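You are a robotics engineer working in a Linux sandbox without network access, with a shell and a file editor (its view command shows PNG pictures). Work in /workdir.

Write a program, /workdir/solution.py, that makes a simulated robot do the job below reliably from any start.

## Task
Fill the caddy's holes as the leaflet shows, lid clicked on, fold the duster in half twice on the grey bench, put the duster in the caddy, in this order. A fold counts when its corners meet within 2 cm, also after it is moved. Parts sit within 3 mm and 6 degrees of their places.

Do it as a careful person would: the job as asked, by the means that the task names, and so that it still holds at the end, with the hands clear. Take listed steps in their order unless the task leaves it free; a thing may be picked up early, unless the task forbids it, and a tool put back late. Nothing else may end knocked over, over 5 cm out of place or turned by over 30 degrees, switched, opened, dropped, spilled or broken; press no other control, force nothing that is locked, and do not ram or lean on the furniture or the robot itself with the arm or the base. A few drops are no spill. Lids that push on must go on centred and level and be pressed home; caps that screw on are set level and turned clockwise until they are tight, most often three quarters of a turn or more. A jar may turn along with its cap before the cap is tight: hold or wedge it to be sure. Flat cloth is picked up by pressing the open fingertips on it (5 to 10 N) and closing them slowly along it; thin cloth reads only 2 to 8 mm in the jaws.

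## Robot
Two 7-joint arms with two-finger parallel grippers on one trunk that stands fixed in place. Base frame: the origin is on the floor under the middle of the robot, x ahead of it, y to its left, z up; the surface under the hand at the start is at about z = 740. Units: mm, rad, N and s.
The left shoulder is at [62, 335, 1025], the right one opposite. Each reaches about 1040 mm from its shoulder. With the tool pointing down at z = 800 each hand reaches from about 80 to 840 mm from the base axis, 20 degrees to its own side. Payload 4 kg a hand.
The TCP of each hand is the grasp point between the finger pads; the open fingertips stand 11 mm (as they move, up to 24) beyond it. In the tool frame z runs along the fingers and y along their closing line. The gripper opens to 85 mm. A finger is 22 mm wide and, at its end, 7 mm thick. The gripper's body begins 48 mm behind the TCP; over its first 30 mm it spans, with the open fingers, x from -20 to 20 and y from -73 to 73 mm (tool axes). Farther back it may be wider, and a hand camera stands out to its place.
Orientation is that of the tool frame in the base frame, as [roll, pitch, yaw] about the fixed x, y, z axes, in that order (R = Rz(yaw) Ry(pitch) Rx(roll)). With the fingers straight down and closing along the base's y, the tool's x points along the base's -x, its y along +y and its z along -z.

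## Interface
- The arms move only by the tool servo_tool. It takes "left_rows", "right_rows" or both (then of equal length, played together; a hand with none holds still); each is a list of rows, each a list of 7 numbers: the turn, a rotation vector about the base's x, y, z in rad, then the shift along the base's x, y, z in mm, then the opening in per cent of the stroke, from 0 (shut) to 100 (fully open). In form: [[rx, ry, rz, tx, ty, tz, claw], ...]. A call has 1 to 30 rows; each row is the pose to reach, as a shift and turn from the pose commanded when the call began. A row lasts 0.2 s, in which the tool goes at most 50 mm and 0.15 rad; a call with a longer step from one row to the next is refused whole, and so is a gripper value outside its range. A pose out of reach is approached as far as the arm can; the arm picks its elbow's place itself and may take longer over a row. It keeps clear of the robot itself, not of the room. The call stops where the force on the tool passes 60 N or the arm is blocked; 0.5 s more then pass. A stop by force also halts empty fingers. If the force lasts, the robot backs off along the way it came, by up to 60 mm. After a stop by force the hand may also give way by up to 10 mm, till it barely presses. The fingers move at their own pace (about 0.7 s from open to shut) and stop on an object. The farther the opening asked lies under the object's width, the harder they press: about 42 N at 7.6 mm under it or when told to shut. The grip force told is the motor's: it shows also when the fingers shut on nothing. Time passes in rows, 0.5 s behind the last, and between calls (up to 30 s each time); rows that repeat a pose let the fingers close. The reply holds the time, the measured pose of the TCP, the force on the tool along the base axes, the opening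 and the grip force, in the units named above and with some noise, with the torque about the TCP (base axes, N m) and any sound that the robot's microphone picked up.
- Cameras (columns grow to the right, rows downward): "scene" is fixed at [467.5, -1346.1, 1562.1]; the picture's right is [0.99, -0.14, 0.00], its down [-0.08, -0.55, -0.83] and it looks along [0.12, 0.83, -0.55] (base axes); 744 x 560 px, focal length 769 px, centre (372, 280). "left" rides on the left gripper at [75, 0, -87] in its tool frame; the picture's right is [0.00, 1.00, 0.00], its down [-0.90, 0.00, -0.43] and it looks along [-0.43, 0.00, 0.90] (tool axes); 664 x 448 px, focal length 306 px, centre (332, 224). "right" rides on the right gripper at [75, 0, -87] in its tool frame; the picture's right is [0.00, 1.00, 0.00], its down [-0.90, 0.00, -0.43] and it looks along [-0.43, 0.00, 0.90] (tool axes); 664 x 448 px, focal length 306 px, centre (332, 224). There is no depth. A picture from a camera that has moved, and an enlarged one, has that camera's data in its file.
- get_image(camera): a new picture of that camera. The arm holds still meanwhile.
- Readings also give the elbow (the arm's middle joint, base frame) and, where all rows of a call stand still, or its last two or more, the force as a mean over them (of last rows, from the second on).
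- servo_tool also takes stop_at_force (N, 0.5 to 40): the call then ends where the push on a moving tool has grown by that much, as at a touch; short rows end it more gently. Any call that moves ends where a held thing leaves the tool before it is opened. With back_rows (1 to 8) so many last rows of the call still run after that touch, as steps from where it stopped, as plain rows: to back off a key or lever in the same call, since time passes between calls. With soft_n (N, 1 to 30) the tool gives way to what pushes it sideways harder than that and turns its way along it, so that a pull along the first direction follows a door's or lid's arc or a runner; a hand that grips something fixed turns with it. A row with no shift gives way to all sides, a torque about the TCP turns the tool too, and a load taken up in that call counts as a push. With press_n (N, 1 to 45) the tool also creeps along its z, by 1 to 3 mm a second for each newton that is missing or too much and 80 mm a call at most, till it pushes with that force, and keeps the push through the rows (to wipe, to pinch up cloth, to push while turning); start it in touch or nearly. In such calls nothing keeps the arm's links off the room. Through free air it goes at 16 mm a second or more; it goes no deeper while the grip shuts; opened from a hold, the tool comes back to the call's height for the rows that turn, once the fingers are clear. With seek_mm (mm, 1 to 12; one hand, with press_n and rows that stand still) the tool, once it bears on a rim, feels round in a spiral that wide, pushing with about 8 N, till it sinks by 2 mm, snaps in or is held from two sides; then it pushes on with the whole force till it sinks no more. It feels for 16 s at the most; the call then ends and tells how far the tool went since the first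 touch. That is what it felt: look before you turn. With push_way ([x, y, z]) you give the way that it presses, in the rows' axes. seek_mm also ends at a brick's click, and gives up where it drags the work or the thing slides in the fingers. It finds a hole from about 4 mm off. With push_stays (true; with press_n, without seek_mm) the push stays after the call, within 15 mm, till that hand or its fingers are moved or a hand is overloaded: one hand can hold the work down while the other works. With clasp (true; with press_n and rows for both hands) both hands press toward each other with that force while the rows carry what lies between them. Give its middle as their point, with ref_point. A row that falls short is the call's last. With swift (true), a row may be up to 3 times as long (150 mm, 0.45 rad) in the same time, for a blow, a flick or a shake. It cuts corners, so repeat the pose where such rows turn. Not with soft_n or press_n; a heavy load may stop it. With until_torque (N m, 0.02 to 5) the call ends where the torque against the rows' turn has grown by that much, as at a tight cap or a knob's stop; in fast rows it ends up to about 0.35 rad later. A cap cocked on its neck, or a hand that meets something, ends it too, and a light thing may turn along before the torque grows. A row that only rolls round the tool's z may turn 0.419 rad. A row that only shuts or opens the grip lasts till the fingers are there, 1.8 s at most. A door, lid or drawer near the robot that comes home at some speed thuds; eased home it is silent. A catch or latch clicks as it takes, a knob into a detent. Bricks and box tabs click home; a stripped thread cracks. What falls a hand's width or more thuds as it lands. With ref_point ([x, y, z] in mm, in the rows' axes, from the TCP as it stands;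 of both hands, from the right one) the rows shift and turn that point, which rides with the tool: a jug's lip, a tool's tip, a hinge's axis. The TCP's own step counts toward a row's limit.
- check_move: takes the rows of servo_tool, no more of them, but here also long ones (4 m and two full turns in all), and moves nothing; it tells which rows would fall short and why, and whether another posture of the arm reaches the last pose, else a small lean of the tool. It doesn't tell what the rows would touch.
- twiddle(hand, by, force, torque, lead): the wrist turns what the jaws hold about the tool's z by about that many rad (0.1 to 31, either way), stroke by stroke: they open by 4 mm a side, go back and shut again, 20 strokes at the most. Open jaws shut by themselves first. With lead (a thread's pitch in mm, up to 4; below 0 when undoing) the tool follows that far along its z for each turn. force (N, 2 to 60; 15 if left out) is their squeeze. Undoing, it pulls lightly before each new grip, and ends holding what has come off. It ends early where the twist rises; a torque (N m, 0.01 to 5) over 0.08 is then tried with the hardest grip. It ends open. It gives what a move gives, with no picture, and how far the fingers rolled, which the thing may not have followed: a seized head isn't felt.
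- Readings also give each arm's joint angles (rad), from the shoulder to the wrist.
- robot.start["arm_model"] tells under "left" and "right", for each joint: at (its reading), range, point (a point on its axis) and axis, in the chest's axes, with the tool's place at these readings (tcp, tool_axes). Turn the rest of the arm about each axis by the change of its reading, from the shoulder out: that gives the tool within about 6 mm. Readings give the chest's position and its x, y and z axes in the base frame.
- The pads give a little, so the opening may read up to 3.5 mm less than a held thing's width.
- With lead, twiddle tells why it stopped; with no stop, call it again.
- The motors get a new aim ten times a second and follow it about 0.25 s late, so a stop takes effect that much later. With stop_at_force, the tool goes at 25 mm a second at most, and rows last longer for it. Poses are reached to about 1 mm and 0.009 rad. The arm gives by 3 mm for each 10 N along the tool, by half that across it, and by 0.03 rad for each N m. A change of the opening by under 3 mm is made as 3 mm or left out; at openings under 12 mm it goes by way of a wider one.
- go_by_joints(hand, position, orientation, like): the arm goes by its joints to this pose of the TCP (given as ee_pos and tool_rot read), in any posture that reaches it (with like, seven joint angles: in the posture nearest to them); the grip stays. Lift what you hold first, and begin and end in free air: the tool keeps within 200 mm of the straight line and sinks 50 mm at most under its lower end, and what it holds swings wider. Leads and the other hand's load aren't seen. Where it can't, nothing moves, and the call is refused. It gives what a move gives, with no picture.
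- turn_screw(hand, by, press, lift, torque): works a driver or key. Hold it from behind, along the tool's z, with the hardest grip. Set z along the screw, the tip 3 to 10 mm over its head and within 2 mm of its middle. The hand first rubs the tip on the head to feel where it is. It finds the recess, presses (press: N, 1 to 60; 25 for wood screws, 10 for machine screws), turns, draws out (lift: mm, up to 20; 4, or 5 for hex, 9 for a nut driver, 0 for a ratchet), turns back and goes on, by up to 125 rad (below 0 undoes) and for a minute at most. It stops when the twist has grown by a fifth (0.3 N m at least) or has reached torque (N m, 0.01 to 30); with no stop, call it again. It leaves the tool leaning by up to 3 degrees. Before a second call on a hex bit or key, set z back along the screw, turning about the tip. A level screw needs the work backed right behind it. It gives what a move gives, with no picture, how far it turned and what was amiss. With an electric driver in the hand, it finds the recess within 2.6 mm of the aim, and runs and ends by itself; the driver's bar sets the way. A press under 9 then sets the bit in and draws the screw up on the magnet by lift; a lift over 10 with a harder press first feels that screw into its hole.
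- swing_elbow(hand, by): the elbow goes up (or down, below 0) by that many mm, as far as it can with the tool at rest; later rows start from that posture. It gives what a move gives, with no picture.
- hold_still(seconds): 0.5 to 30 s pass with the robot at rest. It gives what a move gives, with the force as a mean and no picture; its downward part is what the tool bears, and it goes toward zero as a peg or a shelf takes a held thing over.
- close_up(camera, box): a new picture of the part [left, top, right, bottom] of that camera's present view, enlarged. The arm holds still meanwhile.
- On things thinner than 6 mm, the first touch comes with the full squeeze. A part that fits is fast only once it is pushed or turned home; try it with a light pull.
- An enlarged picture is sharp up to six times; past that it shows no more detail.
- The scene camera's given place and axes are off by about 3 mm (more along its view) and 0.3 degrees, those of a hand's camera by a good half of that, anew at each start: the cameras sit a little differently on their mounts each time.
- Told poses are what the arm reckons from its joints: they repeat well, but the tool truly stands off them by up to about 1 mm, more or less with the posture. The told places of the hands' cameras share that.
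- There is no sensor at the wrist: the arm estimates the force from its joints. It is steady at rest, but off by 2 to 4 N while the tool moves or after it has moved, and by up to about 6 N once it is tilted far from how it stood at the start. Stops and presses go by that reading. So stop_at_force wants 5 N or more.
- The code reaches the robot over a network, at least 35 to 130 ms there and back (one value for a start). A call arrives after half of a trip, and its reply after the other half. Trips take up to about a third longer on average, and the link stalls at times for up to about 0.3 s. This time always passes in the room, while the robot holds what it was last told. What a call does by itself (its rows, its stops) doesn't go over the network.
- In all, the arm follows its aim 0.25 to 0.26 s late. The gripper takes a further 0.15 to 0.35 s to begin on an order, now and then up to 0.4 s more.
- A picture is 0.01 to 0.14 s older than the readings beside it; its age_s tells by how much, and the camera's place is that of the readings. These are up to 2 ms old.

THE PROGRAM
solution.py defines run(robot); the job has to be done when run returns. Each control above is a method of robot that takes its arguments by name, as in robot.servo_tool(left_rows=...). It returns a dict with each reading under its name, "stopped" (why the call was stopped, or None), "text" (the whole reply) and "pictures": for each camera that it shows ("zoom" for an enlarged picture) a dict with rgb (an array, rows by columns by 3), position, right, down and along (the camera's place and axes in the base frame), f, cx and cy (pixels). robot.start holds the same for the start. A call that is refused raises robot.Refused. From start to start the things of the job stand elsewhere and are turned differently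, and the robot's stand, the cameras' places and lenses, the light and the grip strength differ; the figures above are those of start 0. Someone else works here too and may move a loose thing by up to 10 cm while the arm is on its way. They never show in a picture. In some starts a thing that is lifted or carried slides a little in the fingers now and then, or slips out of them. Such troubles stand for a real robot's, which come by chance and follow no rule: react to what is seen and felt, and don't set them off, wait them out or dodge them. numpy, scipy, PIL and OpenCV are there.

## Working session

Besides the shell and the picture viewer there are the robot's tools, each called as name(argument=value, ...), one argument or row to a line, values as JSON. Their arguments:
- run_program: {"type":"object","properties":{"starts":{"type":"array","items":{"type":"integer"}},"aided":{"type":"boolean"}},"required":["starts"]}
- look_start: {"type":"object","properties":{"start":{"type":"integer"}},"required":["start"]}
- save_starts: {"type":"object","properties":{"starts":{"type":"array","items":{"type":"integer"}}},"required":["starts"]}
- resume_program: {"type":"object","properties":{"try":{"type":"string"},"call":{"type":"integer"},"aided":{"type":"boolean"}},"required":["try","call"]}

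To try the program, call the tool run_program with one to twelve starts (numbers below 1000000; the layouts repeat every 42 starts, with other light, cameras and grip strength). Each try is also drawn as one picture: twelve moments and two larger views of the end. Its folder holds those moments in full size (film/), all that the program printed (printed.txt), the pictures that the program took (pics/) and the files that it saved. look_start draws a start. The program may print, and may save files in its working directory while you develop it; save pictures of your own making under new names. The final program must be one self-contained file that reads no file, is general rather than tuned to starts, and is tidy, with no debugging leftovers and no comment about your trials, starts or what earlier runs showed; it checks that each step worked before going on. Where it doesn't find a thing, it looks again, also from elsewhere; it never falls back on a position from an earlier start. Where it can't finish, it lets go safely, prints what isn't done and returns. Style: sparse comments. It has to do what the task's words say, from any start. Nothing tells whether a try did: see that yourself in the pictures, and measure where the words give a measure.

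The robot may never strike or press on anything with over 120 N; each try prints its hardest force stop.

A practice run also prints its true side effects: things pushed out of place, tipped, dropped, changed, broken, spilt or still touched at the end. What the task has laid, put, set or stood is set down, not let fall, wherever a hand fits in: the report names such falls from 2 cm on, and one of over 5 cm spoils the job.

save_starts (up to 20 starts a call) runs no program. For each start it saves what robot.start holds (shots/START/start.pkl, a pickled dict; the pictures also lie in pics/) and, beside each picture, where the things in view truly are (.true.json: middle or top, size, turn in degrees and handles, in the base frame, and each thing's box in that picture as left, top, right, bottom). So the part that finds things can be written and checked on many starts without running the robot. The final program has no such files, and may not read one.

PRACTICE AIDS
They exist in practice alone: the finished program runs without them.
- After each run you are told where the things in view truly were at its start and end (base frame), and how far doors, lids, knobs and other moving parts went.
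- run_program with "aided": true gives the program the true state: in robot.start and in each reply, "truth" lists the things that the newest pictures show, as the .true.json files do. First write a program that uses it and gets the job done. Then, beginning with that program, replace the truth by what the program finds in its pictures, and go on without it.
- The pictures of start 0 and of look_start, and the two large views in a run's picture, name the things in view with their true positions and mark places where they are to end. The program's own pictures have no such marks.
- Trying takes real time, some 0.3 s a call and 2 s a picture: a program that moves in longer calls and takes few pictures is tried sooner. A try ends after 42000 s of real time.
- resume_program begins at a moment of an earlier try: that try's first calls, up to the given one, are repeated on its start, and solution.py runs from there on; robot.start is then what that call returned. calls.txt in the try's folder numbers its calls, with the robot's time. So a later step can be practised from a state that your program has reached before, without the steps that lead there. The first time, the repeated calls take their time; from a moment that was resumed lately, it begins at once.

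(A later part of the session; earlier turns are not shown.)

```bash
cd /workdir && cat src/b_vision.py
```

```text
class View:
    """A picture with its camera. Its tones are log red/green, blue/green and brightness against the bench."""

    def __init__(self, picture, cast=None):
        self.rgb = np.ascontiguousarray(picture["rgb"], np.uint8)
        self.origin = np.array(picture["position"], float)
        self.frame = np.array([picture["right"], picture["down"], picture["along"]], float).T
        self.f = float(picture["f"])
        self.centre = np.array([picture["cx"], picture["cy"]], float) - 0.5
        self.size = np.array(self.rgb.shape[1::-1])
        self.open = np.ones(self.rgb.shape[:2], np.float32)
        self.log = np.log(self.rgb.astype(np.float32) + 8)
        self.tensors = {}
        self.balance(cast)

    def balance(self, cast, bench=None):
        red, green, blue = cv2.split(cv2.GaussianBlur(self.log, (0, 0), 0.8))
        tones = np.dstack([red - green, blue - green, green])
        low, high = bench or ((400, -600), (800, 500))
        pixels = np.dstack(np.meshgrid(np.arange(0, self.size[0], 6), np.arange(0, self.size[1], 6)))
        ground = self.on_level(pixels, BENCH_Z)[..., :2]
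        some = tones[::6, ::6]
        grey = np.all(np.abs(some[..., :2] - (0 if cast is None else cast)) < (0.14 if cast is None else 0.06), -1)
        grey &= some[..., 2] > 4.2
        chosen = grey & np.all((ground > low) & (ground < high), -1)
        if chosen.sum() < 100:
            chosen = grey if grey.sum() >= 100 else np.ones_like(grey)
        usual = np.median(some[chosen], 0)
        self.cast = usual[:2] if cast is None else cast
        self.tones = tones - np.float32([*self.cast, usual[2]])

    def ride(self, pos, axes, width, offset):
        """Corrects the place of a hand's camera and blanks out its own fingers."""
        self.origin = self.origin + axes @ offset
        half, tip = width / 2, fingertip(width)
        boxes = [((-12, 12), (half - 1, half + 10), (tip - 40, tip + 1)),
                 ((-12, 12), (half, half + 16), (tip - 45, tip - 6)),
                 ((-19, 19), (half + 2, half + 36), (tip - 62, tip - 37)),
                 ((-20, 20), (0, 75), (-70, -47))]
        for box, side in itertools.product(boxes, (1, -1)):
            self.blank(pos + (lattice(*box) * [1, side, 1]) @ axes.T)

    def blank(self, points):
        """Leaves out the part of the picture that a convex thing with these points covers."""
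        pixels = np.clip(self.project(points), -5000, 5000).astype(np.int32)
        self.open = cv2.fillConvexPoly(self.open.copy(), cv2.convexHull(pixels), 0.0)

    def without(self, things, heap=()):
        """This view with these things left out, and the yellow that reaches these places on the bench."""
        view = copy.copy(self)
        if len(heap):
            labels = cv2.connectedComponents(cv2.dilate(self.yellow().astype(np.uint8), np.ones((3, 3))))[1]
            pixels = self.project(np.c_[heap, np.full(len(heap), BENCH_Z + 14)])
            columns, rows = pixels[np.all((pixels > 0) & (pixels < self.size - 1), 1)].astype(int).T
            view.open = self.open * ~(np.isin(labels, labels[rows, columns]) & (labels > 0))
        for points in things:
            if np.all((points - self.origin) @ self.frame[:, 2] > 5):
                view.blank(points)
        return view

    def yellow(self):
        """Where the picture shows the duster."""
        red, blue, light = cv2.split(self.tones)
        sure = (blue < -0.6) & (red < 0.4) & (light > -0.9) & (self.open > 0)
        likely = (blue < -0.33 - 0.3 * np.maximum(red - 0.1, 0)) & (red < 0.42)
        count, labels = cv2.connectedComponents(likely.astype(np.uint8), connectivity=4)
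        votes = np.bincount(labels[sure], minlength=count)
        return likely & (votes > max(30, 0.03 * votes.max()))[labels]

    def project(self, points):
        local = (np.asarray(points) - self.origin) @ self.frame
        return self.f * local[..., :2] / np.maximum(local[..., 2:], 1e-3) + self.centre

    def rays(self, pixels):
        flat = (np.asarray(pixels, float) - self.centre) / self.f
        return np.concatenate([flat, np.ones_like(flat[..., :1])], -1) @ self.frame.T

    def on_level(self, pixels, z):
        rays = self.rays(pixels)
        return self.origin + rays * (z - self.origin[2]) / np.minimum(rays[..., 2:], -1e-3)

    def scale(self, point):
        """Pixels to a millimetre at this point."""
        return self.f / max((np.asarray(point) - self.origin) @ self.frame[:, 2], 30.0)

    def shows(self, points):
        return sample(self.open, self.project(points)) > 0.9

    def tensor(self, blur):
        step = max(0, round(2 * math.log2(max(blur, 0.1) / 0.8)))
        if step not in self.tensors:
            blur = 0.8 * 2 ** (step / 2)
            fine = max(0.7, blur / 2)
            smooth = cv2.GaussianBlur(self.log, (0, 0), fine)
            gx, gy = (cv2.Sobel(smooth, cv2.CV_32F, i, 1 - i, scale=0.125) for i in (1, 0))
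            products = np.dstack([(a * b).mean(2) for a, b in ((gx, gx), (gx, gy), (gy, gy))])
            self.tensors[step] = cv2.GaussianBlur(products, (0, 0), blur) * 9 * math.hypot(fine, 0.8) * blur
        return self.tensors[step]


def sample(image, pixels):
    flat = np.clip(np.reshape(pixels, (-1, 2)), -9, 9999).astype(np.float32)
    padded = np.resize(flat, (-(-len(flat) // 500), 500, 2))
    values = cv2.remap(image, padded, None, cv2.INTER_LINEAR).reshape(-1, *image.shape[2:])
    return values[:len(flat)].reshape(np.shape(pixels)[:-1] + image.shape[2:])


TONES = {
    "red": ((0.55, -0.35, -1.5), (1.0, 0.05, 0.0)),
    "white": ((-0.04, -0.07, 0.3), (0.05, 0.04, 1.5)),
    "pale": ((-0.03, -0.14, 0.0), (0.06, 0.03, 1.5)),
    "cream": ((-0.02, -0.25, 0.25), (0.1, -0.04, 1.5)),
    "blue": ((-1.2, 0.15, -1.5), (-0.1, 0.9, 0.1)),
    "bristle": ((0.05, -0.24, -1.4), (0.16, -0.07, 0.0)),
    "brass": ((0.1, -0.9, -1.2), (0.3, -0.4, 0.4)),
    "handle": ((0.19, -0.4, -1.5), (0.5, -0.1, -0.1)),
    "steel": ((-0.03, -0.13, -0.4), (0.06, 0.04, 1.5)),
    "tray": ((0.08, -0.33, -0.3), (0.19, -0.19, 0.7)),
    "block": ((0.14, -0.26, -0.7), (0.42, -0.03, 0.1)),
    "bench": ((-0.04, -0.03, -0.5), (0.02, 0.08, 0.25)),
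}


def likeness(tones, low, high):
    outside = np.maximum(np.maximum(low - tones, tones - high), 0) / np.float32([0.04, 0.04, 0.15])
    return np.exp(-0.5 * (outside ** 2).sum(-1))


class Shape:
    """The edges and coloured spots of a thing, in a frame at the middle of its foot."""

    def __init__(self, profile=()):
        self.profile = np.array(profile, float)
        self.edges = np.zeros((0, 4, 3))
        self.spots = np.zeros((0, 4, 3))

    def edge(self, points, tangents, face, other_face):
        rows = np.stack(np.broadcast_arrays(points, tangents, face, other_face), 1)
        self.edges = np.concatenate([self.edges, rows])
        return self

    def line(self, a, b, count, face=UP, other_face=UP):
        a, b = np.array(a, float), np.array(b, float)
        return self.edge(a + np.outer((np.arange(count) + 0.5) / count, b - a), unit(b - a), face, other_face)

    def frame(self, middle, half, z, count):
        corners = [at(np.add(middle, np.multiply(half, s)), z) for s in ((1, 1), (-1, 1), (-1, -1), (1, -1))]
        for k in range(4):
            self.line(corners[k - 1], corners[k], count)
        return self

    def ring(self, radius, z, count, end=0, middle=(0, 0)):
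        """A circle on the side of a round thing, or at its upper (1) or lower (-1) end."""
        out = np.array([at(way(a), 0) for a in (np.arange(count) + 0.5) * 2 * math.pi / count])
        return self.edge(at(middle, z) + radius * out, np.cross(UP, out), out, end * UP if end else out)

    def spot(self, tone, points, facing=UP):
        rows = np.stack(np.broadcast_arrays(np.atleast_2d(points), unit(facing), *TONES[tone]), 1)
        self.spots = np.concatenate([self.spots, rows])
        return self

    def facing(self, view, origins, axes):
        """The camera's place in the thing's frame; a round thing is spun to face it."""
        eye = np.einsum("nij,ni->nj", axes, view.origin - origins)
        if not len(self.profile):
            return eye, axes
        spun = axes @ turn(np.outer(np.arctan2(eye[:, 1], eye[:, 0]), UP))
        return np.stack([np.hypot(eye[:, 0], eye[:, 1]), 0 * eye[:, 0], eye[:, 2]], 1), spun

    def covered(self, points, eye):
        """Whether the top of a round thing hides these points."""
        if not len(self.profile):
            return np.zeros(points.shape[:2], bool)
        radius, top = self.profile[-1]
        sight = eye[:, None] - points
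        share = (top - points[..., 2]) / np.maximum(sight[..., 2], 1e-3)
        crossing = points[..., :2] + share[..., None] * sight[..., :2]
        return (points[..., 2] < top - 12) & ((crossing ** 2).sum(-1) < (radius - 0.3) ** 2)

    def outline(self, view, origins, axes, every=1):
        eye, axes = self.facing(view, origins, axes)
        points, tangents, face, other_face = self.edges[::every].transpose(1, 0, 2)
        seen = np.maximum(eye @ face.T - (points * face).sum(1), eye @ other_face.T - (points * other_face).sum(1)) > 0
        points, tangents = (np.broadcast_to(a, (len(eye),) + a.shape) for a in (points, tangents))
        if len(self.profile) and self.profile[-1, 1] > 20:
            z = np.repeat(np.arange(4, self.profile[-1, 1] - 2, 6 * every), 2)
            radius = np.interp(z, self.profile[:, 1], self.profile[:, 0])
            angle = np.arccos(np.minimum(radius / np.maximum(eye[:, :1], 1e-3), 1)) * np.resize([1, -1], len(z))
            sides = np.stack(np.broadcast_arrays(radius * np.cos(angle), radius * np.sin(angle), z), -1)
            points = np.concatenate([points, sides], 1)
            tangents = np.concatenate([tangents, np.broadcast_to(UP, sides.shape)], 1)
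            seen = np.concatenate([seen, eye[:, :1] > radius + 0.1 * np.abs(eye[:, 2:])], 1)
        back = axes.transpose(0, 2, 1)
        return origins[:, None] + points @ back, tangents @ back, seen & ~self.covered(points, eye)

    def edge_votes(self, view, origins, axes, blur, every=1):
        points, tangents, seen = self.outline(view, origins, axes, every)
        pixels = view.project(points)
        dx, dy = np.moveaxis(view.project(points + tangents) - pixels, -1, 0)
        xx, xy, yy = np.moveaxis(sample(view.tensor(blur * view.scale(origins.mean(0))), pixels), -1, 0)
        crosswise = np.maximum(xx * dy * dy - 2 * xy * dx * dy + yy * dx * dx, 0) / (dx * dx + dy * dy + 1e-9)
        strength = np.maximum(np.sqrt(crosswise) - np.sqrt(np.maximum(xx + yy - crosswise, 0)), 0)
        weight = seen * sample(view.open, pixels)
        return (weight * strength / (strength + 0.15)).mean(1), weight.mean(1)

    def tone_votes(self, view, origins, axes):
        eye, axes = self.facing(view, origins, axes)
        points, facing, low, high = self.spots.transpose(1, 0, 2)
        seen = eye @ facing.T - (points * facing).sum(1) > 0.2 * np.linalg.norm(eye, axis=1, keepdims=True)
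        points = np.broadcast_to(points, (len(eye),) + points.shape)
        pixels = view.project(origins[:, None] + points @ axes.transpose(0, 2, 1))
        weight = (seen & ~self.covered(points, eye)) * sample(view.open, pixels)
        return (weight * likeness(sample(view.tones, pixels), low, high)).mean(1), weight.mean(1)

    def tone_score(self, views, origins, axes):
        votes, weight = np.sum([self.tone_votes(view, origins, axes) for view in views], 0)
        return votes / np.maximum(weight, 0.25)

    def edge_score(self, views, origins, axes, blur, every=1):
        votes, weight = np.sum([self.edge_votes(view, origins, axes, blur, every) for view in views], 0)
        return votes / np.maximum(weight, 0.2)

    def score(self, views, origins, axes, blur, every=1):
        return self.edge_score(views, origins, axes, blur, every) * (0.2 + 0.8 * self.tone_score(views, origins, axes))


def standing(z=BENCH_Z, rest=np.eye(3), pivot=(0, 0, 0)):
    """Makes rows of x, y and yaw into poses of a thing with its pivot at height z, a number or a function of rows."""
    def poses(rows):
        axes = turn(np.outer(rows[:, 2], UP)) @ rest
        heights = z(rows) if callable(z) else np.full(len(rows), z)
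        return np.c_[rows[:, :2], heights] - axes @ np.asarray(pivot, float), axes
    return poses


def lattice(*ranges):
    return np.stack(np.meshgrid(*ranges, indexing="ij"), -1).reshape(-1, len(ranges)).astype(float)


def refine(shape, views, poses, row, units, coarse, fine=0.5):
    """Climbs to the best pose near row, in steps and with a blur that shrink from coarse to fine."""
    near = [0, -0.5, 0.5, -1, 1, -1.7, 1.7][:{1: 7, 2: 7, 3: 5}.get(np.count_nonzero(units), 3)]
    moves = lattice(*[np.array(near) * u if u else [0] for u in units])
    row, step = np.array(row, float), float(coarse)
    for _ in range(60):
        judge = shape.score if step > 2.5 else shape.edge_score
        index = int(np.argmax(judge(views, *poses(row + 1.5 * step * moves), max(step, fine))))
        row = row + 1.5 * step * moves[index]
        if index == 0:
            step /= 2
            if step < fine / 10:
                break
    return row, float(shape.score(views, *poses(row[None]), fine)[0])


def search(shape, views, poses, rows, units, coarse, fine=0.5, tries=3):
    """The best pose among and between these rows, and its score."""
    def in_chunks(function, some):
        return np.concatenate([function(*poses(c)) for c in np.array_split(some, len(some) // 4000 + 1)])

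    tones = in_chunks(lambda *pose: shape.tone_score(views, *pose), rows)
    rows = rows[tones >= 0.7 * tones.max() - 0.05] if tones.max() > 0.15 else rows[:1]
    if len(rows) > 1500:
        rows = rows[np.argsort(-in_chunks(lambda *pose: shape.score(views, *pose, coarse, 4), rows))[:1500]]
    scores = in_chunks(lambda *pose: shape.score(views, *pose, coarse), rows)
    found = []
    while len(rows) and len(found) < tries:
        row = rows[np.argmax(scores)]
        found.append(refine(shape, views, poses, row, units, coarse, fine))
        apart = np.linalg.norm(rows[:, :2] - row[:2], axis=1) > 4 * coarse
        rows, scores = rows[apart], scores[apart]
    return max(found, key=lambda pair: pair[1])


PAD_BIAS = np.array([-0.1, 0.0, -0.2])
FRONT = (1, 0, 0)
BENCH_HALF = np.array([360.0, 620.0])
BLOCK_TOP, CADDY_FLOOR, TRAY_TOP = BENCH_Z + 22, BENCH_Z + 6, BENCH_Z + 34
TRAY_MIDDLE = np.array([0.0, 42.0])
HOLES = {"can": np.array([-74.0, -113.0]), "stick": np.array([-8.0, -113.0]),
         "bar": np.array([43.0, -113.0]), "brush": np.array([90.0, -113.0])}


def bar_shape():
    shape = Shape().spot("red", [(x, y, 62) for x in (-7, 7) for y in (-7, 7)])
    for k in range(4):
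        out, side = at(way(k * math.pi / 2), 0), at(way((k + 1) * math.pi / 2), 0)
        shape.line(11.7 * out - 10 * side + 61.7 * UP, 11.7 * out + 10 * side + 61.7 * UP, 5, out, UP)
        shape.line(11.7 * out - 10 * side + 0.3 * UP, 11.7 * out + 10 * side + 0.3 * UP, 4, out, -UP)
        shape.line(11.7 * (out + side), 11.7 * (out + side) + 62 * UP, 7, out, side)
        shape.spot("red", [12 * out + z * UP for z in (8, 30, 52)], out)
    return shape


def block_shape(holes=tuple(HOLES)):
    shape = Shape().spot("block", [(x, y, 22) for x in (-106, -36, 18, 68, 106) for y in (-145, -95)])
    shape.line((-113, -155, 22), (113, -155, 22), 16)
    for x in (-113, 113):
        shape.line((x, -155, 22), (x, -78, 22), 7)
    for name, radius, count in (("can", 27, 28), ("stick", 14, 20), ("brush", 9, 20)):
        if name in holes:
            shape.ring(radius, 22, count, 1, HOLES[name])
    return shape.frame(HOLES["bar"], (13, 13), 22, 6) if "bar" in holes else shape


def caddy_shape():
    shape = block_shape().frame(TRAY_MIDDLE, (113, 113), 34, 12).frame(TRAY_MIDDLE, (105, 105), 34, 8)
    return shape.spot("tray", [(x, 42 + y, 6) for x in (-75, 0, 75) for y in (-75, 0, 75)])


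def leaflet_point(x, rise):
    return np.array([x, -96 + 153 * rise, 5 + 259 * rise])


def leaflet_shape():
    shape, face = Shape(), unit([0, -259, 153])
    corners = [leaflet_point(*c) for c in ((-210, 0), (210, 0), (210, 1), (-210, 1))]
    for k in range(4):
        shape.line(corners[k - 1], corners[k], 14, face, face)
    return shape.spot("white", [leaflet_point(x, r) for x in (-195, -100, 0, 100, 195) for r in (0.05, 0.45, 0.93)], face)


def bench_shape():
    x, y = BENCH_HALF
    shape = Shape().line((-x, -y, 0), (-x, y, 0), 50).line((-x, y, 0), (x / 2, y, 0), 25)
    shape.line((-x, -y, 0), (x / 2, -y, 0), 25)
    return shape.spot("bench", [(u, v, 0) for u in (15 - x, 120 - x, 0) for v in np.linspace(15 - y, y - 15, 7)])


SHAPES = {
    "can": Shape([(26, 0), (26, 33), (25.2, 34), (25.2, 42)]).ring(25, 42, 40, 1).ring(26, 0.5, 16, -1)
    .spot("cream", [(-8, 0, 38), (10, 0, 38), (0, 14, 38), (0, -14, 38)])
    .spot("blue", [(26, 0, 15), (26, 0, 28), (22.5, 13, 22), (22.5, -13, 22), (26, 0, 5)], FRONT)
    .spot("steel", [(25, 0, 38)], FRONT),
    "lid": Shape([(27, 0), (26.5, 11)]).ring(26, 10.3, 40, 1).ring(27, 1, 40, -1)
    .spot("steel", [(0, 0, 11), (18, 0, 11), (-18, 0, 11), (0, 18, 11), (0, -18, 11)]),
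    "stick": Shape([(13, 0), (13, 56)]).ring(12.6, 55.5, 28, 1).ring(12.8, 0.5, 16, -1)
    .spot("white", [(6, 0, 56), (-6, 6, 56), (-6, -6, 56)]).spot("pale", [(13, 0, z) for z in (18, 32, 46)], FRONT),
    "bar": bar_shape(),
    "brush": Shape([(8, 0), (8, 18), (10, 32), (10, 46), (8, 51), (8, 58), (12.2, 80)]).ring(12.1, 80, 28, 1)
    .ring(7.3, 0.6, 14, -1).ring(8.3, 50, 12).spot("bristle", [(5, 0, 80), (-4, 4, 80), (-4, -4, 80)])
    .spot("handle", [(9, 0, 26), (10, 0, 40)], FRONT).spot("brass", [(8, y, 54) for y in (-3, 0, 3)], FRONT)
    .spot("bristle", [(9.5, 0, 66), (11, 0, 74)], FRONT),
}
PARTS = tuple(SHAPES)


def pad_shape(width):
    """The outline of the finger pads in the tool frame, as the hand's own camera sees it."""
    shape, tip = Shape(), fingertip(width)
    for y in (width / 2, -width / 2):
        out = math.copysign(1, y)
        shape.line((10, y + 1.5 * out, tip - 2.7), (10, y + 6 * out, tip - 2.7), 12, FRONT, FRONT)
        shape.line((11, y + 6.3 * out, tip - 14), (11, y + 6.3 * out, tip - 6), 8, FRONT, FRONT)
        shape.line((-11, y, tip - 30), (-11, y, tip - 7), 12, FRONT, FRONT)
        shape.line((-5, y, tip), (5, y, tip), 12, FRONT, FRONT)
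    return shape


def mount_offset(views, width):
    """Where a hand's camera truly sits against its told place, from the sight of its fingers."""
    shape, shift = pad_shape(width), np.zeros(3)
    views = [copy.copy(view) for view in views]
    for view in views:
        view.open = np.ones_like(view.open)
    for step, reach in ((1.0, 6), (0.3, 4), (0.08, 4)):
        shifts = shift + step * lattice(*[np.arange(-reach, reach + 1)] * 3)
        votes = 0
        for view in views:
            axes = view.frame @ CAMERA_AXES.T
            origins = view.origin - (CAMERA_AT + shifts) @ axes.T
            votes += shape.edge_votes(view, origins, np.broadcast_to(axes, (len(shifts), 3, 3)), max(0.6 * step, 0.25))[0]
        shift = shifts[np.argmax(votes)]
    return shift - PAD_BIAS
```

```bash
cd /workdir && cat src/c_world.py
```

```text
SIZES = {"can": (26.0, 42.0), "lid": (27.0, 11.0), "stick": (13.0, 56.0), "bar": (16.0, 62.0), "brush": (12.0, 83.0)}
# For each part: its width in the jaws, the height on it that is gripped, and how far the fingertips pass that.
GRIPS = {"can": (52.0, 30.0, 8.5), "lid": (53.5, 6.5, 4.2), "stick": (26.0, 40.0, 14.0),
         "bar": (24.0, 43.0, 15.0), "brush": (20.0, 39.0, 14.0)}
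PARK = {hand: (np.array([385.0, 510.0 * SIDE[hand], 950.0]), tool_axes(0.0)) for hand in HANDS}


def hand_balls(width):
    """Balls (x, y, z, radius) that fill a hand, in its tool frame; the first sixteen are the pads."""
    half, tip = width / 2, fingertip(width)
    finger = [(x, half + 3, tip - z, 5) for x in (-6, 6) for z in (5, 14, 23, 32)]
    links = [(0, half + 7, tip - 26, 9), (0, 46, -78, 21), (0, 15, -68, 20), (55, 28, -148, 24)]
    links += [ball for x in (-6, 6) for ball in ((x, half + 18, tip - 50, 14), (x, half / 2 + 36, -56, 15))]
    body = [(80, 0, -97, 23), (-42, 0, -95, 24), (0, 0, -310, 56)] + [(0, 0, -z, 43) for z in range(118, 300, 32)]
    mirrored = [[(x, y * side, z, r) for x, y, z, r in balls for side in (1, -1)] for balls in (finger, links)]
    return np.array(mirrored[0] + mirrored[1] + body, float)


def placed(balls, pos, axes):
    return np.c_[pos + balls[:, :3] @ axes.T, balls[:, 3]]


def forearm_balls(hand, joints):
    points = chain(hand, joints)[0]
    return np.c_[np.linspace(points[5], points[3], 6), np.linspace(55, 70, 6)]


def box_distance(*overhangs):
    overhangs = np.stack(np.broadcast_arrays(*overhangs))
    return np.linalg.norm(np.maximum(overhangs, 0), axis=0) + np.minimum(overhangs.max(0), 0)


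def into(frame, points):
    """The two level coordinates of points in a frame given as x, y and yaw."""
    off = np.asarray(points)[..., :2] - frame[:2]
    return off @ way(frame[2]), off @ across(way(frame[2]))


def out_of(frame, points):
    points = np.array(points, float)
    points[..., :2] = frame[:2] + points[..., :2] @ np.array([way(frame[2]), across(way(frame[2]))])
    return points


def part_hull(name, origin, axes, margin=2.0):
    radius, height = SIZES[name]
    return origin + np.array([at((radius + margin) * way(a), z) for a in np.arange(0, 6.28, 0.4)
                              for z in (-margin, height + margin)]) @ axes.T


def part_balls(name, origin, axes):
    radius, height = SIZES[name]
    if name in ("can", "lid"):
        balls = [(*(radius - 5) * way(a), z, 5) for a in np.arange(0, 6.28, 0.785) for z in (5, height - 5)]
    else:
        balls = [(0, 0, z, radius) for z in np.linspace(radius, height - radius, 4)]
    return placed(np.array(balls, float), origin, axes)


def is_lying(axes):
    return abs(axes[2, 2]) < 0.5


def resting(name, ground, lying):
    """Makes rows of x, y and yaw into poses of a part that stands, or lies with its top towards yaw."""
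    width, height, _ = GRIPS[name]
    if lying:
        return standing(lambda rows: ground(rows) + width / 2, turn([0, math.pi / 2, 0]), height * UP)
    return standing(ground)


def pose_of(poses, row):
    origins, axes = poses(np.array([row], float))
    return origins[0], axes[0]


def row_of(name, origin, axes):
    return at(origin + GRIPS[name][1] * axes[:, 2], bearing(axes[:, 2 if is_lying(axes) else 0]))


class Workplace:
    """What stands where, and how the hands get about among it."""

    def __init__(self, rig):
        self.rig = rig
        self.bench = self.caddy = self.leaflet = None
        self.parts = {}
        self.heap = np.zeros((0, 2))

    def bench_margin(self, points):
        u, v = into(self.bench, points)
        return np.minimum(BENCH_HALF[0] - np.abs(u), BENCH_HALF[1] - np.abs(v))

    def ground(self, points):
        """The height that a thing at these places rests on."""
        u, v = into(self.caddy, points)
        return np.where((np.abs(u) < 113) & (np.abs(v) < 155), np.where(v < -71, BLOCK_TOP, CADDY_FLOOR), BENCH_Z)

    def caddy_distance(self, points):
        u, v = into(self.caddy, points)
        tray = np.maximum(np.abs(u), np.abs(v - TRAY_MIDDLE[1]))
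        return np.minimum(box_distance(np.abs(u) - 113, np.abs(v + 113) - 42, points[..., 2] - BLOCK_TOP),
                          box_distance(np.abs(tray - 109) - 4, points[..., 2] - TRAY_TOP))

    def leaflet_distance(self, points):
        u, v = into(self.leaflet, points)
        height = points[..., 2] - BENCH_Z
        return box_distance(np.abs(u) - 214, np.max([0.5 * height - 0.866 * (v + 104), height - 270, v - 100], 0))

    def room_on_bench(self, points):
        """How far these places on the bench are from its edges, the caddy and the leaflet."""
        u, v = into(self.caddy, points)
        p, q = into(self.leaflet, points)
        return np.min([self.bench_margin(points), box_distance(np.abs(u) - 113, np.abs(v) - 155),
                       box_distance(np.abs(p) - 214, np.maximum(-104 - q, q - 400))], 0)

    def arm_balls(self, hand):
        rig = self.rig
        return np.r_[placed(hand_balls(rig.width(hand)), rig.pos(hand), rig.axes(hand)), forearm_balls(hand, rig.joints(hand))]

    def clearance(self, balls, skip=(), others=None):
        """The least distance from these balls to anything but the bench, the duster and the skipped things."""
        points, radii = balls[:, :3], balls[:, 3]
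        u, v = into(self.bench, points)
        distances = [self.leaflet_distance(points), BENCH_HALF[0] + 50 - u, BENCH_HALF[1] + 180 - v]
        if "caddy" not in skip and self.caddy is not None:
            distances.append(self.caddy_distance(points))
        for name, (origin, axes) in self.parts.items():
            if name not in skip:
                radius, height = SIZES[name]
                x, y, z = ((points - origin) @ axes).T
                distances.append(box_distance(np.hypot(x, y) - radius, np.abs(z - height / 2) - height / 2))
        if others is not None:
            distances.append((np.linalg.norm(points[:, None] - others[:, :3], axis=2) - others[:, 3]).min(1) - 25)
        return float((np.min(distances, 0) - radii).min())

    def heap_distance(self, balls):
        if not len(self.heap):
            return 999.0
        level = np.linalg.norm(balls[:, None, :2] - self.heap, axis=2).min(1)
        return float((box_distance(level - 4, balls[:, 2] - BENCH_Z - 60) - balls[:, 3]).min())

    def route(self, hand, pos, axes, balls, loaded):
        """The fault and the waypoints of the best way to a pose; a load stays low, over the bench and beside the duster."""
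        rig = self.rig
        start, others = rig.pos(hand), self.arm_balls(OTHER[hand])

        def room(pose):
            now = placed(balls, *pose)
            return min(self.clearance(now, others=others), self.heap_distance(now) + 10)

        def ease(joints):
            return min(self.clearance(forearm_balls(hand, joints), others=others) - 10, 60 * (1.25 - joint_strain(joints)))

        def footing(pose):
            below = at(pose[0] + 20 * pose[1][:, 2], BENCH_Z)
            return min(self.bench_margin(below), self.heap_distance(np.array([[*below, 0]])))

        ends = (start, rig.axes(hand)), (pos, axes)
        wanted = min(12.0 if loaded else 18.0, min(map(room, ends)) - 1)
        sure, easy = min(40.0, min(map(footing, ends)) - 1), min(0.0, ease(rig.joints(hand)) - 3)
        halfway, half_turned = next(rig.legs(hand, [(pos, axes)]))[0](0.5)
        outward = unit((halfway - SHOULDER[hand])[:2])
        upright = tool_axes(split_axes(half_turned)[0])
        best = math.inf, None
        for height, (radius, turned) in itertools.product(
                (0, 860, 915, 970, 1050), ((0, None), (520, half_turned), (400, half_turned), (630, half_turned), (520, upright))):
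            goals = [(at(start, height), None)] * bool(height > start[2] + 5)
            if radius:
                goals.append((at(SHOULDER[hand][:2] + radius * outward, max(height, halfway[2])), turned))
            goals += [(at(pos, height), axes)] * bool(height > pos[2] + 5) + [(pos, axes)]
            poses = rig.poses_along(hand, goals)
            fault = max(0, wanted - min(map(room, poses)))
            if loaded:
                fault += max(0, sure - min(map(footing, poses))) / 20
            if fault < best[0] - 0.1:
                fault += max(0, easy - min(map(ease, rehearse(hand, rig.joints(hand), poses))))
            if fault < best[0] - 0.1:
                best = fault, goals
            if fault < 0.1:
                break
        return best

    def travel(self, hand, pos, axes, claw=None, load=None):
        """Brings a hand through free air to a pose; load is balls in its tool frame."""
        rig = self.rig
        loaded = load is not None
        balls = np.concatenate([hand_balls(max(rig.width(hand), claw or 0))] + [load] * loaded)
        if rig.is_at(hand, pos, axes, 1.0) and claw in (None, rig.claw[hand]):
            return
        for attempt in range(3):
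            if attempt == 2 and not loaded:
                self.unwind(hand)
            self.straighten(hand, 40 if attempt == 0 else 2)
            fault, goals = self.route(hand, pos, axes, balls, loaded)
            if fault > 4:
                note("ROUTE fault", hand, attempt, float(fault), pos, rig.joints(hand))
            if fault > (4, 8, 16)[attempt]:
                continue
            held = rig.width(hand)
            rig.follow({hand: goals}, {hand: claw}, 140 if loaded else 185)
            if loaded and rig.width(hand) < (held - 2.5 if held > 10 else 0.5):
                raise Failed("the load left the fingers")
            if rig.is_at(hand, pos, axes):
                return
        raise Failed(f"the {hand} hand did not reach its place")

    def straighten(self, hand, sag):
        """Brings an arm's elbow back up if it has sunk by more than sag."""
        rig = self.rig
        top = chain(hand, plain_posture(hand, rig.pos(hand), rig.axes(hand)))[0][3, 2]
        sunk = top - chain(hand, rig.joints(hand))[0][3, 2]
        if sunk > sag:
            with contextlib.suppress(rig.robot.Refused):
                rig.call("swing_elbow", hand=hand, by=float(sunk))

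    def unwind(self, hand):
        """Lifts an empty hand well clear and brings its arm back into the plain posture."""
        rig, pos, home = self.rig, self.rig.pos(hand), np.array([460.0, 310.0 * SIDE[hand], 1060.0])
        rig.follow({hand: [(at(pos, max(pos[2], 890)), None), (at((2 * pos + home) / 3, 1020), None)]})
        with contextlib.suppress(rig.robot.Refused):
            rig.unwind(hand, home, tool_axes(0.0))

    def park(self, hand):
        if norm(self.rig.pos(hand) - PARK[hand][0]) > 10:
            self.travel(hand, *PARK[hand], claw=STROKE)

    def viewpoint(self, hand, point, height, unlike=()):
        """A pose from which a hand's camera looks down on a point, away from the given camera places."""
        outward = bearing(point - SHOULDER[hand])
        now = split_axes(self.rig.axes(hand))[0]
        others, balls = self.arm_balls(OTHER[hand]), hand_balls(STROKE)
        best = None
        for swing, pitch, scale in itertools.product(np.arange(-2.4, 2.5, 0.4), (-0.25, 0, 0.2, 0.45, 0.7), (1, 0.75)):
            axes = tool_axes(outward + swing, pitch)
            sight = axes @ CAMERA_AXES @ [0, -0.27, 1]
            camera = point + sight * scale * height / sight[2]
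            pos = camera - axes @ CAMERA_AT
            effort = strain(hand, pos, axes)
            cost = effort + 20 * max(effort - 0.9, 0) + 4 * norm(sight[:2]) ** 2 + 3 * (1 - scale)
            cost += 0.2 * abs(wrap(outward + swing - now)) + sum(max(0, 3 - norm(camera - u) / 50) for u in unlike)
            if best is None or cost < best[0]:
                cost += max(0, 25 - self.clearance(placed(balls, pos, axes), others=others))
            if best is None or cost < best[0]:
                best = cost, pos, axes
        return best[1:]

    def overlook(self, point, height=420.0, unlike=(), hand=None):
        point = at(point, BENCH_Z)
        hand = hand or ("left" if point[1] > 0 else "right")
        if abs(self.rig.pos(OTHER[hand])[1] - point[1]) < 330:
            self.park(OTHER[hand])
        self.travel(hand, *self.viewpoint(hand, point, height, unlike), claw=STROKE)
        return self.picture(hand)

    def picture(self, camera):
        view = self.rig.look(camera)
        view.balance(self.rig.cast.get(camera), self.bench_box())
        corners = lattice(*[(-0.9, 0.9)] * 3)
        balls = np.concatenate([self.arm_balls(hand) for hand in HANDS if hand != camera])
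        return view.without([ball[:3] + ball[3] * corners for ball in balls])

    def bench_box(self):
        return self.bench[:2] - BENCH_HALF, self.bench[:2] + [60, BENCH_HALF[1]]

    def survey(self):
        """Finds the bench, the leaflet and the caddy, and returns views of the bench."""
        rig = self.rig
        first = [rig.view_of(camera, rig.robot.start["pictures"][camera]) for camera in HANDS]
        views = []
        for x, y in ((530, 330), (560, 170), (500, 450)):
            rig.follow({hand: [(at((x, y * SIDE[hand]), 1075), tool_axes(0.0, 0.15))] for hand in HANDS})
            views += [rig.look(hand) for hand in HANDS]
            wide = first + views + [rig.look("scene")]
            if self.find_furniture(wide):
                break
        else:
            raise Failed("the bench and the leaflet were not found")
        for view in wide:
            view.balance(None, self.bench_box())
        for hand, view in zip(HANDS, views[-2:]):
            rig.cast[hand] = view.cast
            rig.mount[hand] = mount_offset([view, rig.peer(hand, rig.pos(hand), 45)], rig.width(hand))
        rig.cast["scene"] = wide[-1].cast
        views += [self.overlook(self.bench[:2] + [-170, y]) for y in (380, -40)]
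        if not self.find_caddy(wide + views[-2:]):
            self.seek_caddy()
        self.find_heap(views)
        return views

    def find_furniture(self, views):
        rows = lattice(np.arange(450, 1000, 7), np.arange(-550, 550, 7), [0])
        self.bench, bench_score = search(bench_shape(), views, standing(), rows, (1, 1, 0.001), 5, 2)
        rows = lattice(np.arange(0, 320, 20), np.arange(-440, 440, 20), np.arange(-2.17, -0.9, 0.12)) + self.bench
        self.leaflet, leaflet_score = search(leaflet_shape(), views, standing(), rows, (1, 1, 0.005), 10, 2)
        note("furniture", self.bench, bench_score, self.leaflet, leaflet_score)
        return bench_score > 0.25 and leaflet_score > 0.28

    def find_caddy(self, views):
        rows = lattice(np.arange(-270, 220, 16), np.arange(-540, 540, 16), np.arange(0, 6.28, 0.175)) + self.bench
        found, score = search(caddy_shape(), views, standing(), rows, (1, 1, 0.008), 8, 1.5)
        note("caddy", found, score)
        if score > 0.35:
            self.set_caddy(found)
        return score > 0.35

    def seek_caddy(self):
        places = [self.bench[:2] + [-120, y] for y in (-330, -100, 150, 400)]
        for place in places if self.caddy is None else [self.caddy[:2]] + places:
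            if self.find_caddy([self.overlook(place)]):
                return
        raise Failed("the caddy was not found")

    def set_caddy(self, frame):
        """Takes the caddy's new place, with the parts that are in it."""
        for name, (origin, axes) in self.parts.items():
            u, v = into(self.caddy, origin)
            if abs(u) < 113 and abs(v) < 155:
                self.parts[name] = out_of(frame, [u, v, origin[2]]), turn((frame[2] - self.caddy[2]) * UP) @ axes
        self.caddy = np.array(frame[:3])

    def find_heap(self, views):
        places = out_of(self.bench, lattice(np.arange(-380, 300, 6), np.arange(-640, 640, 6), [BENCH_Z + 14]))
        seen = sum(view.shows(places).astype(int) for view in views)
        yellow = sum(sample(view.yellow() * view.open, view.project(places)) for view in views)
        self.heap = places[(yellow > 0.6 * seen) & (seen > 0), :2]

    def hulls(self, but=None):
        """Points round the leaflet and round each known part."""
        board = [leaflet_point(x, rise) for x in (-218, 218) for rise in (-0.03, 1.02)] + [(218, 104, 0), (-218, 104, 0)]
        parts = [part_hull(name, *pose) for name, pose in self.parts.items() if name != but]
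        return [out_of(self.leaflet, np.add(board, BENCH_Z * UP))] + parts

    def spot_part(self, name, views, places, lying=False):
        """The score and the pose of the best match of a part at or between these places."""
        yaws = np.arange(0, 6.28, 0.314) if lying else (0, 0.52, 1.05) if name == "bar" else (0,)
        rows = np.concatenate([np.c_[places[:, :2], np.full(len(places), yaw)] for yaw in yaws])
        poses, spin = resting(name, self.ground, lying), 0.04 if lying else 0.07 * (name == "bar")
        row, score = search(SHAPES[name], [view.without(self.hulls(name), self.heap) for view in views], poses, rows, (1, 1, spin), 3, 1.2)
        note("spot", name, lying, row, score)
        return score, pose_of(poses, row)

    def find_parts(self, views):
        places = out_of(self.bench, lattice(np.arange(-345, 260, 4), np.arange(-605, 605, 4)))
        places = places[self.room_on_bench(places) > 5]
        views = [view.without([out_of(self.caddy, lattice((-115, 115), (-157, 157), (BENCH_Z, TRAY_TOP)))]) for view in views]
        for name in ("bar", "can", "stick", "lid", "brush"):
            score, pose = self.spot_part(name, views, places)
            if score > 0.33:
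                self.parts[name] = pose

    def seek_part(self, name, near, empty):
        """Looks for a part, standing or lying, first near a place and then all over, but not at the empty spots."""
        middles = [self.bench[:2] + [x, y] for x in (-200, 20) for y in (0, 380, -380)]
        for middle in middles if near is None else [near[:2]] + middles:
            with contextlib.suppress(Failed):
                views = [self.overlook(middle, 360)]
                views.append(self.overlook(middle, 360, [views[0].origin]))
                places = at(middle, BENCH_Z + 15) + lattice(np.arange(-220, 221, 4), np.arange(-240, 241, 4), [0])
                pixels = np.array([view.project(places) for view in views])
                inside = np.all((pixels > 35) & (pixels < views[0].size - 35), 2).any(0) & (self.bench_margin(places) > 8)
                for spot in empty:
                    inside &= np.linalg.norm(places[:, :2] - spot, axis=1) > 14
                rests = (False,) if name == "lid" else (False, True)
                score, pose = max((self.spot_part(name, views, places[inside], lying) for lying in rests), key=lambda match: match[0])
                if score > 0.33:
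                    self.parts[name] = pose
                    return
        raise Failed(f"the {name} was not found")
```

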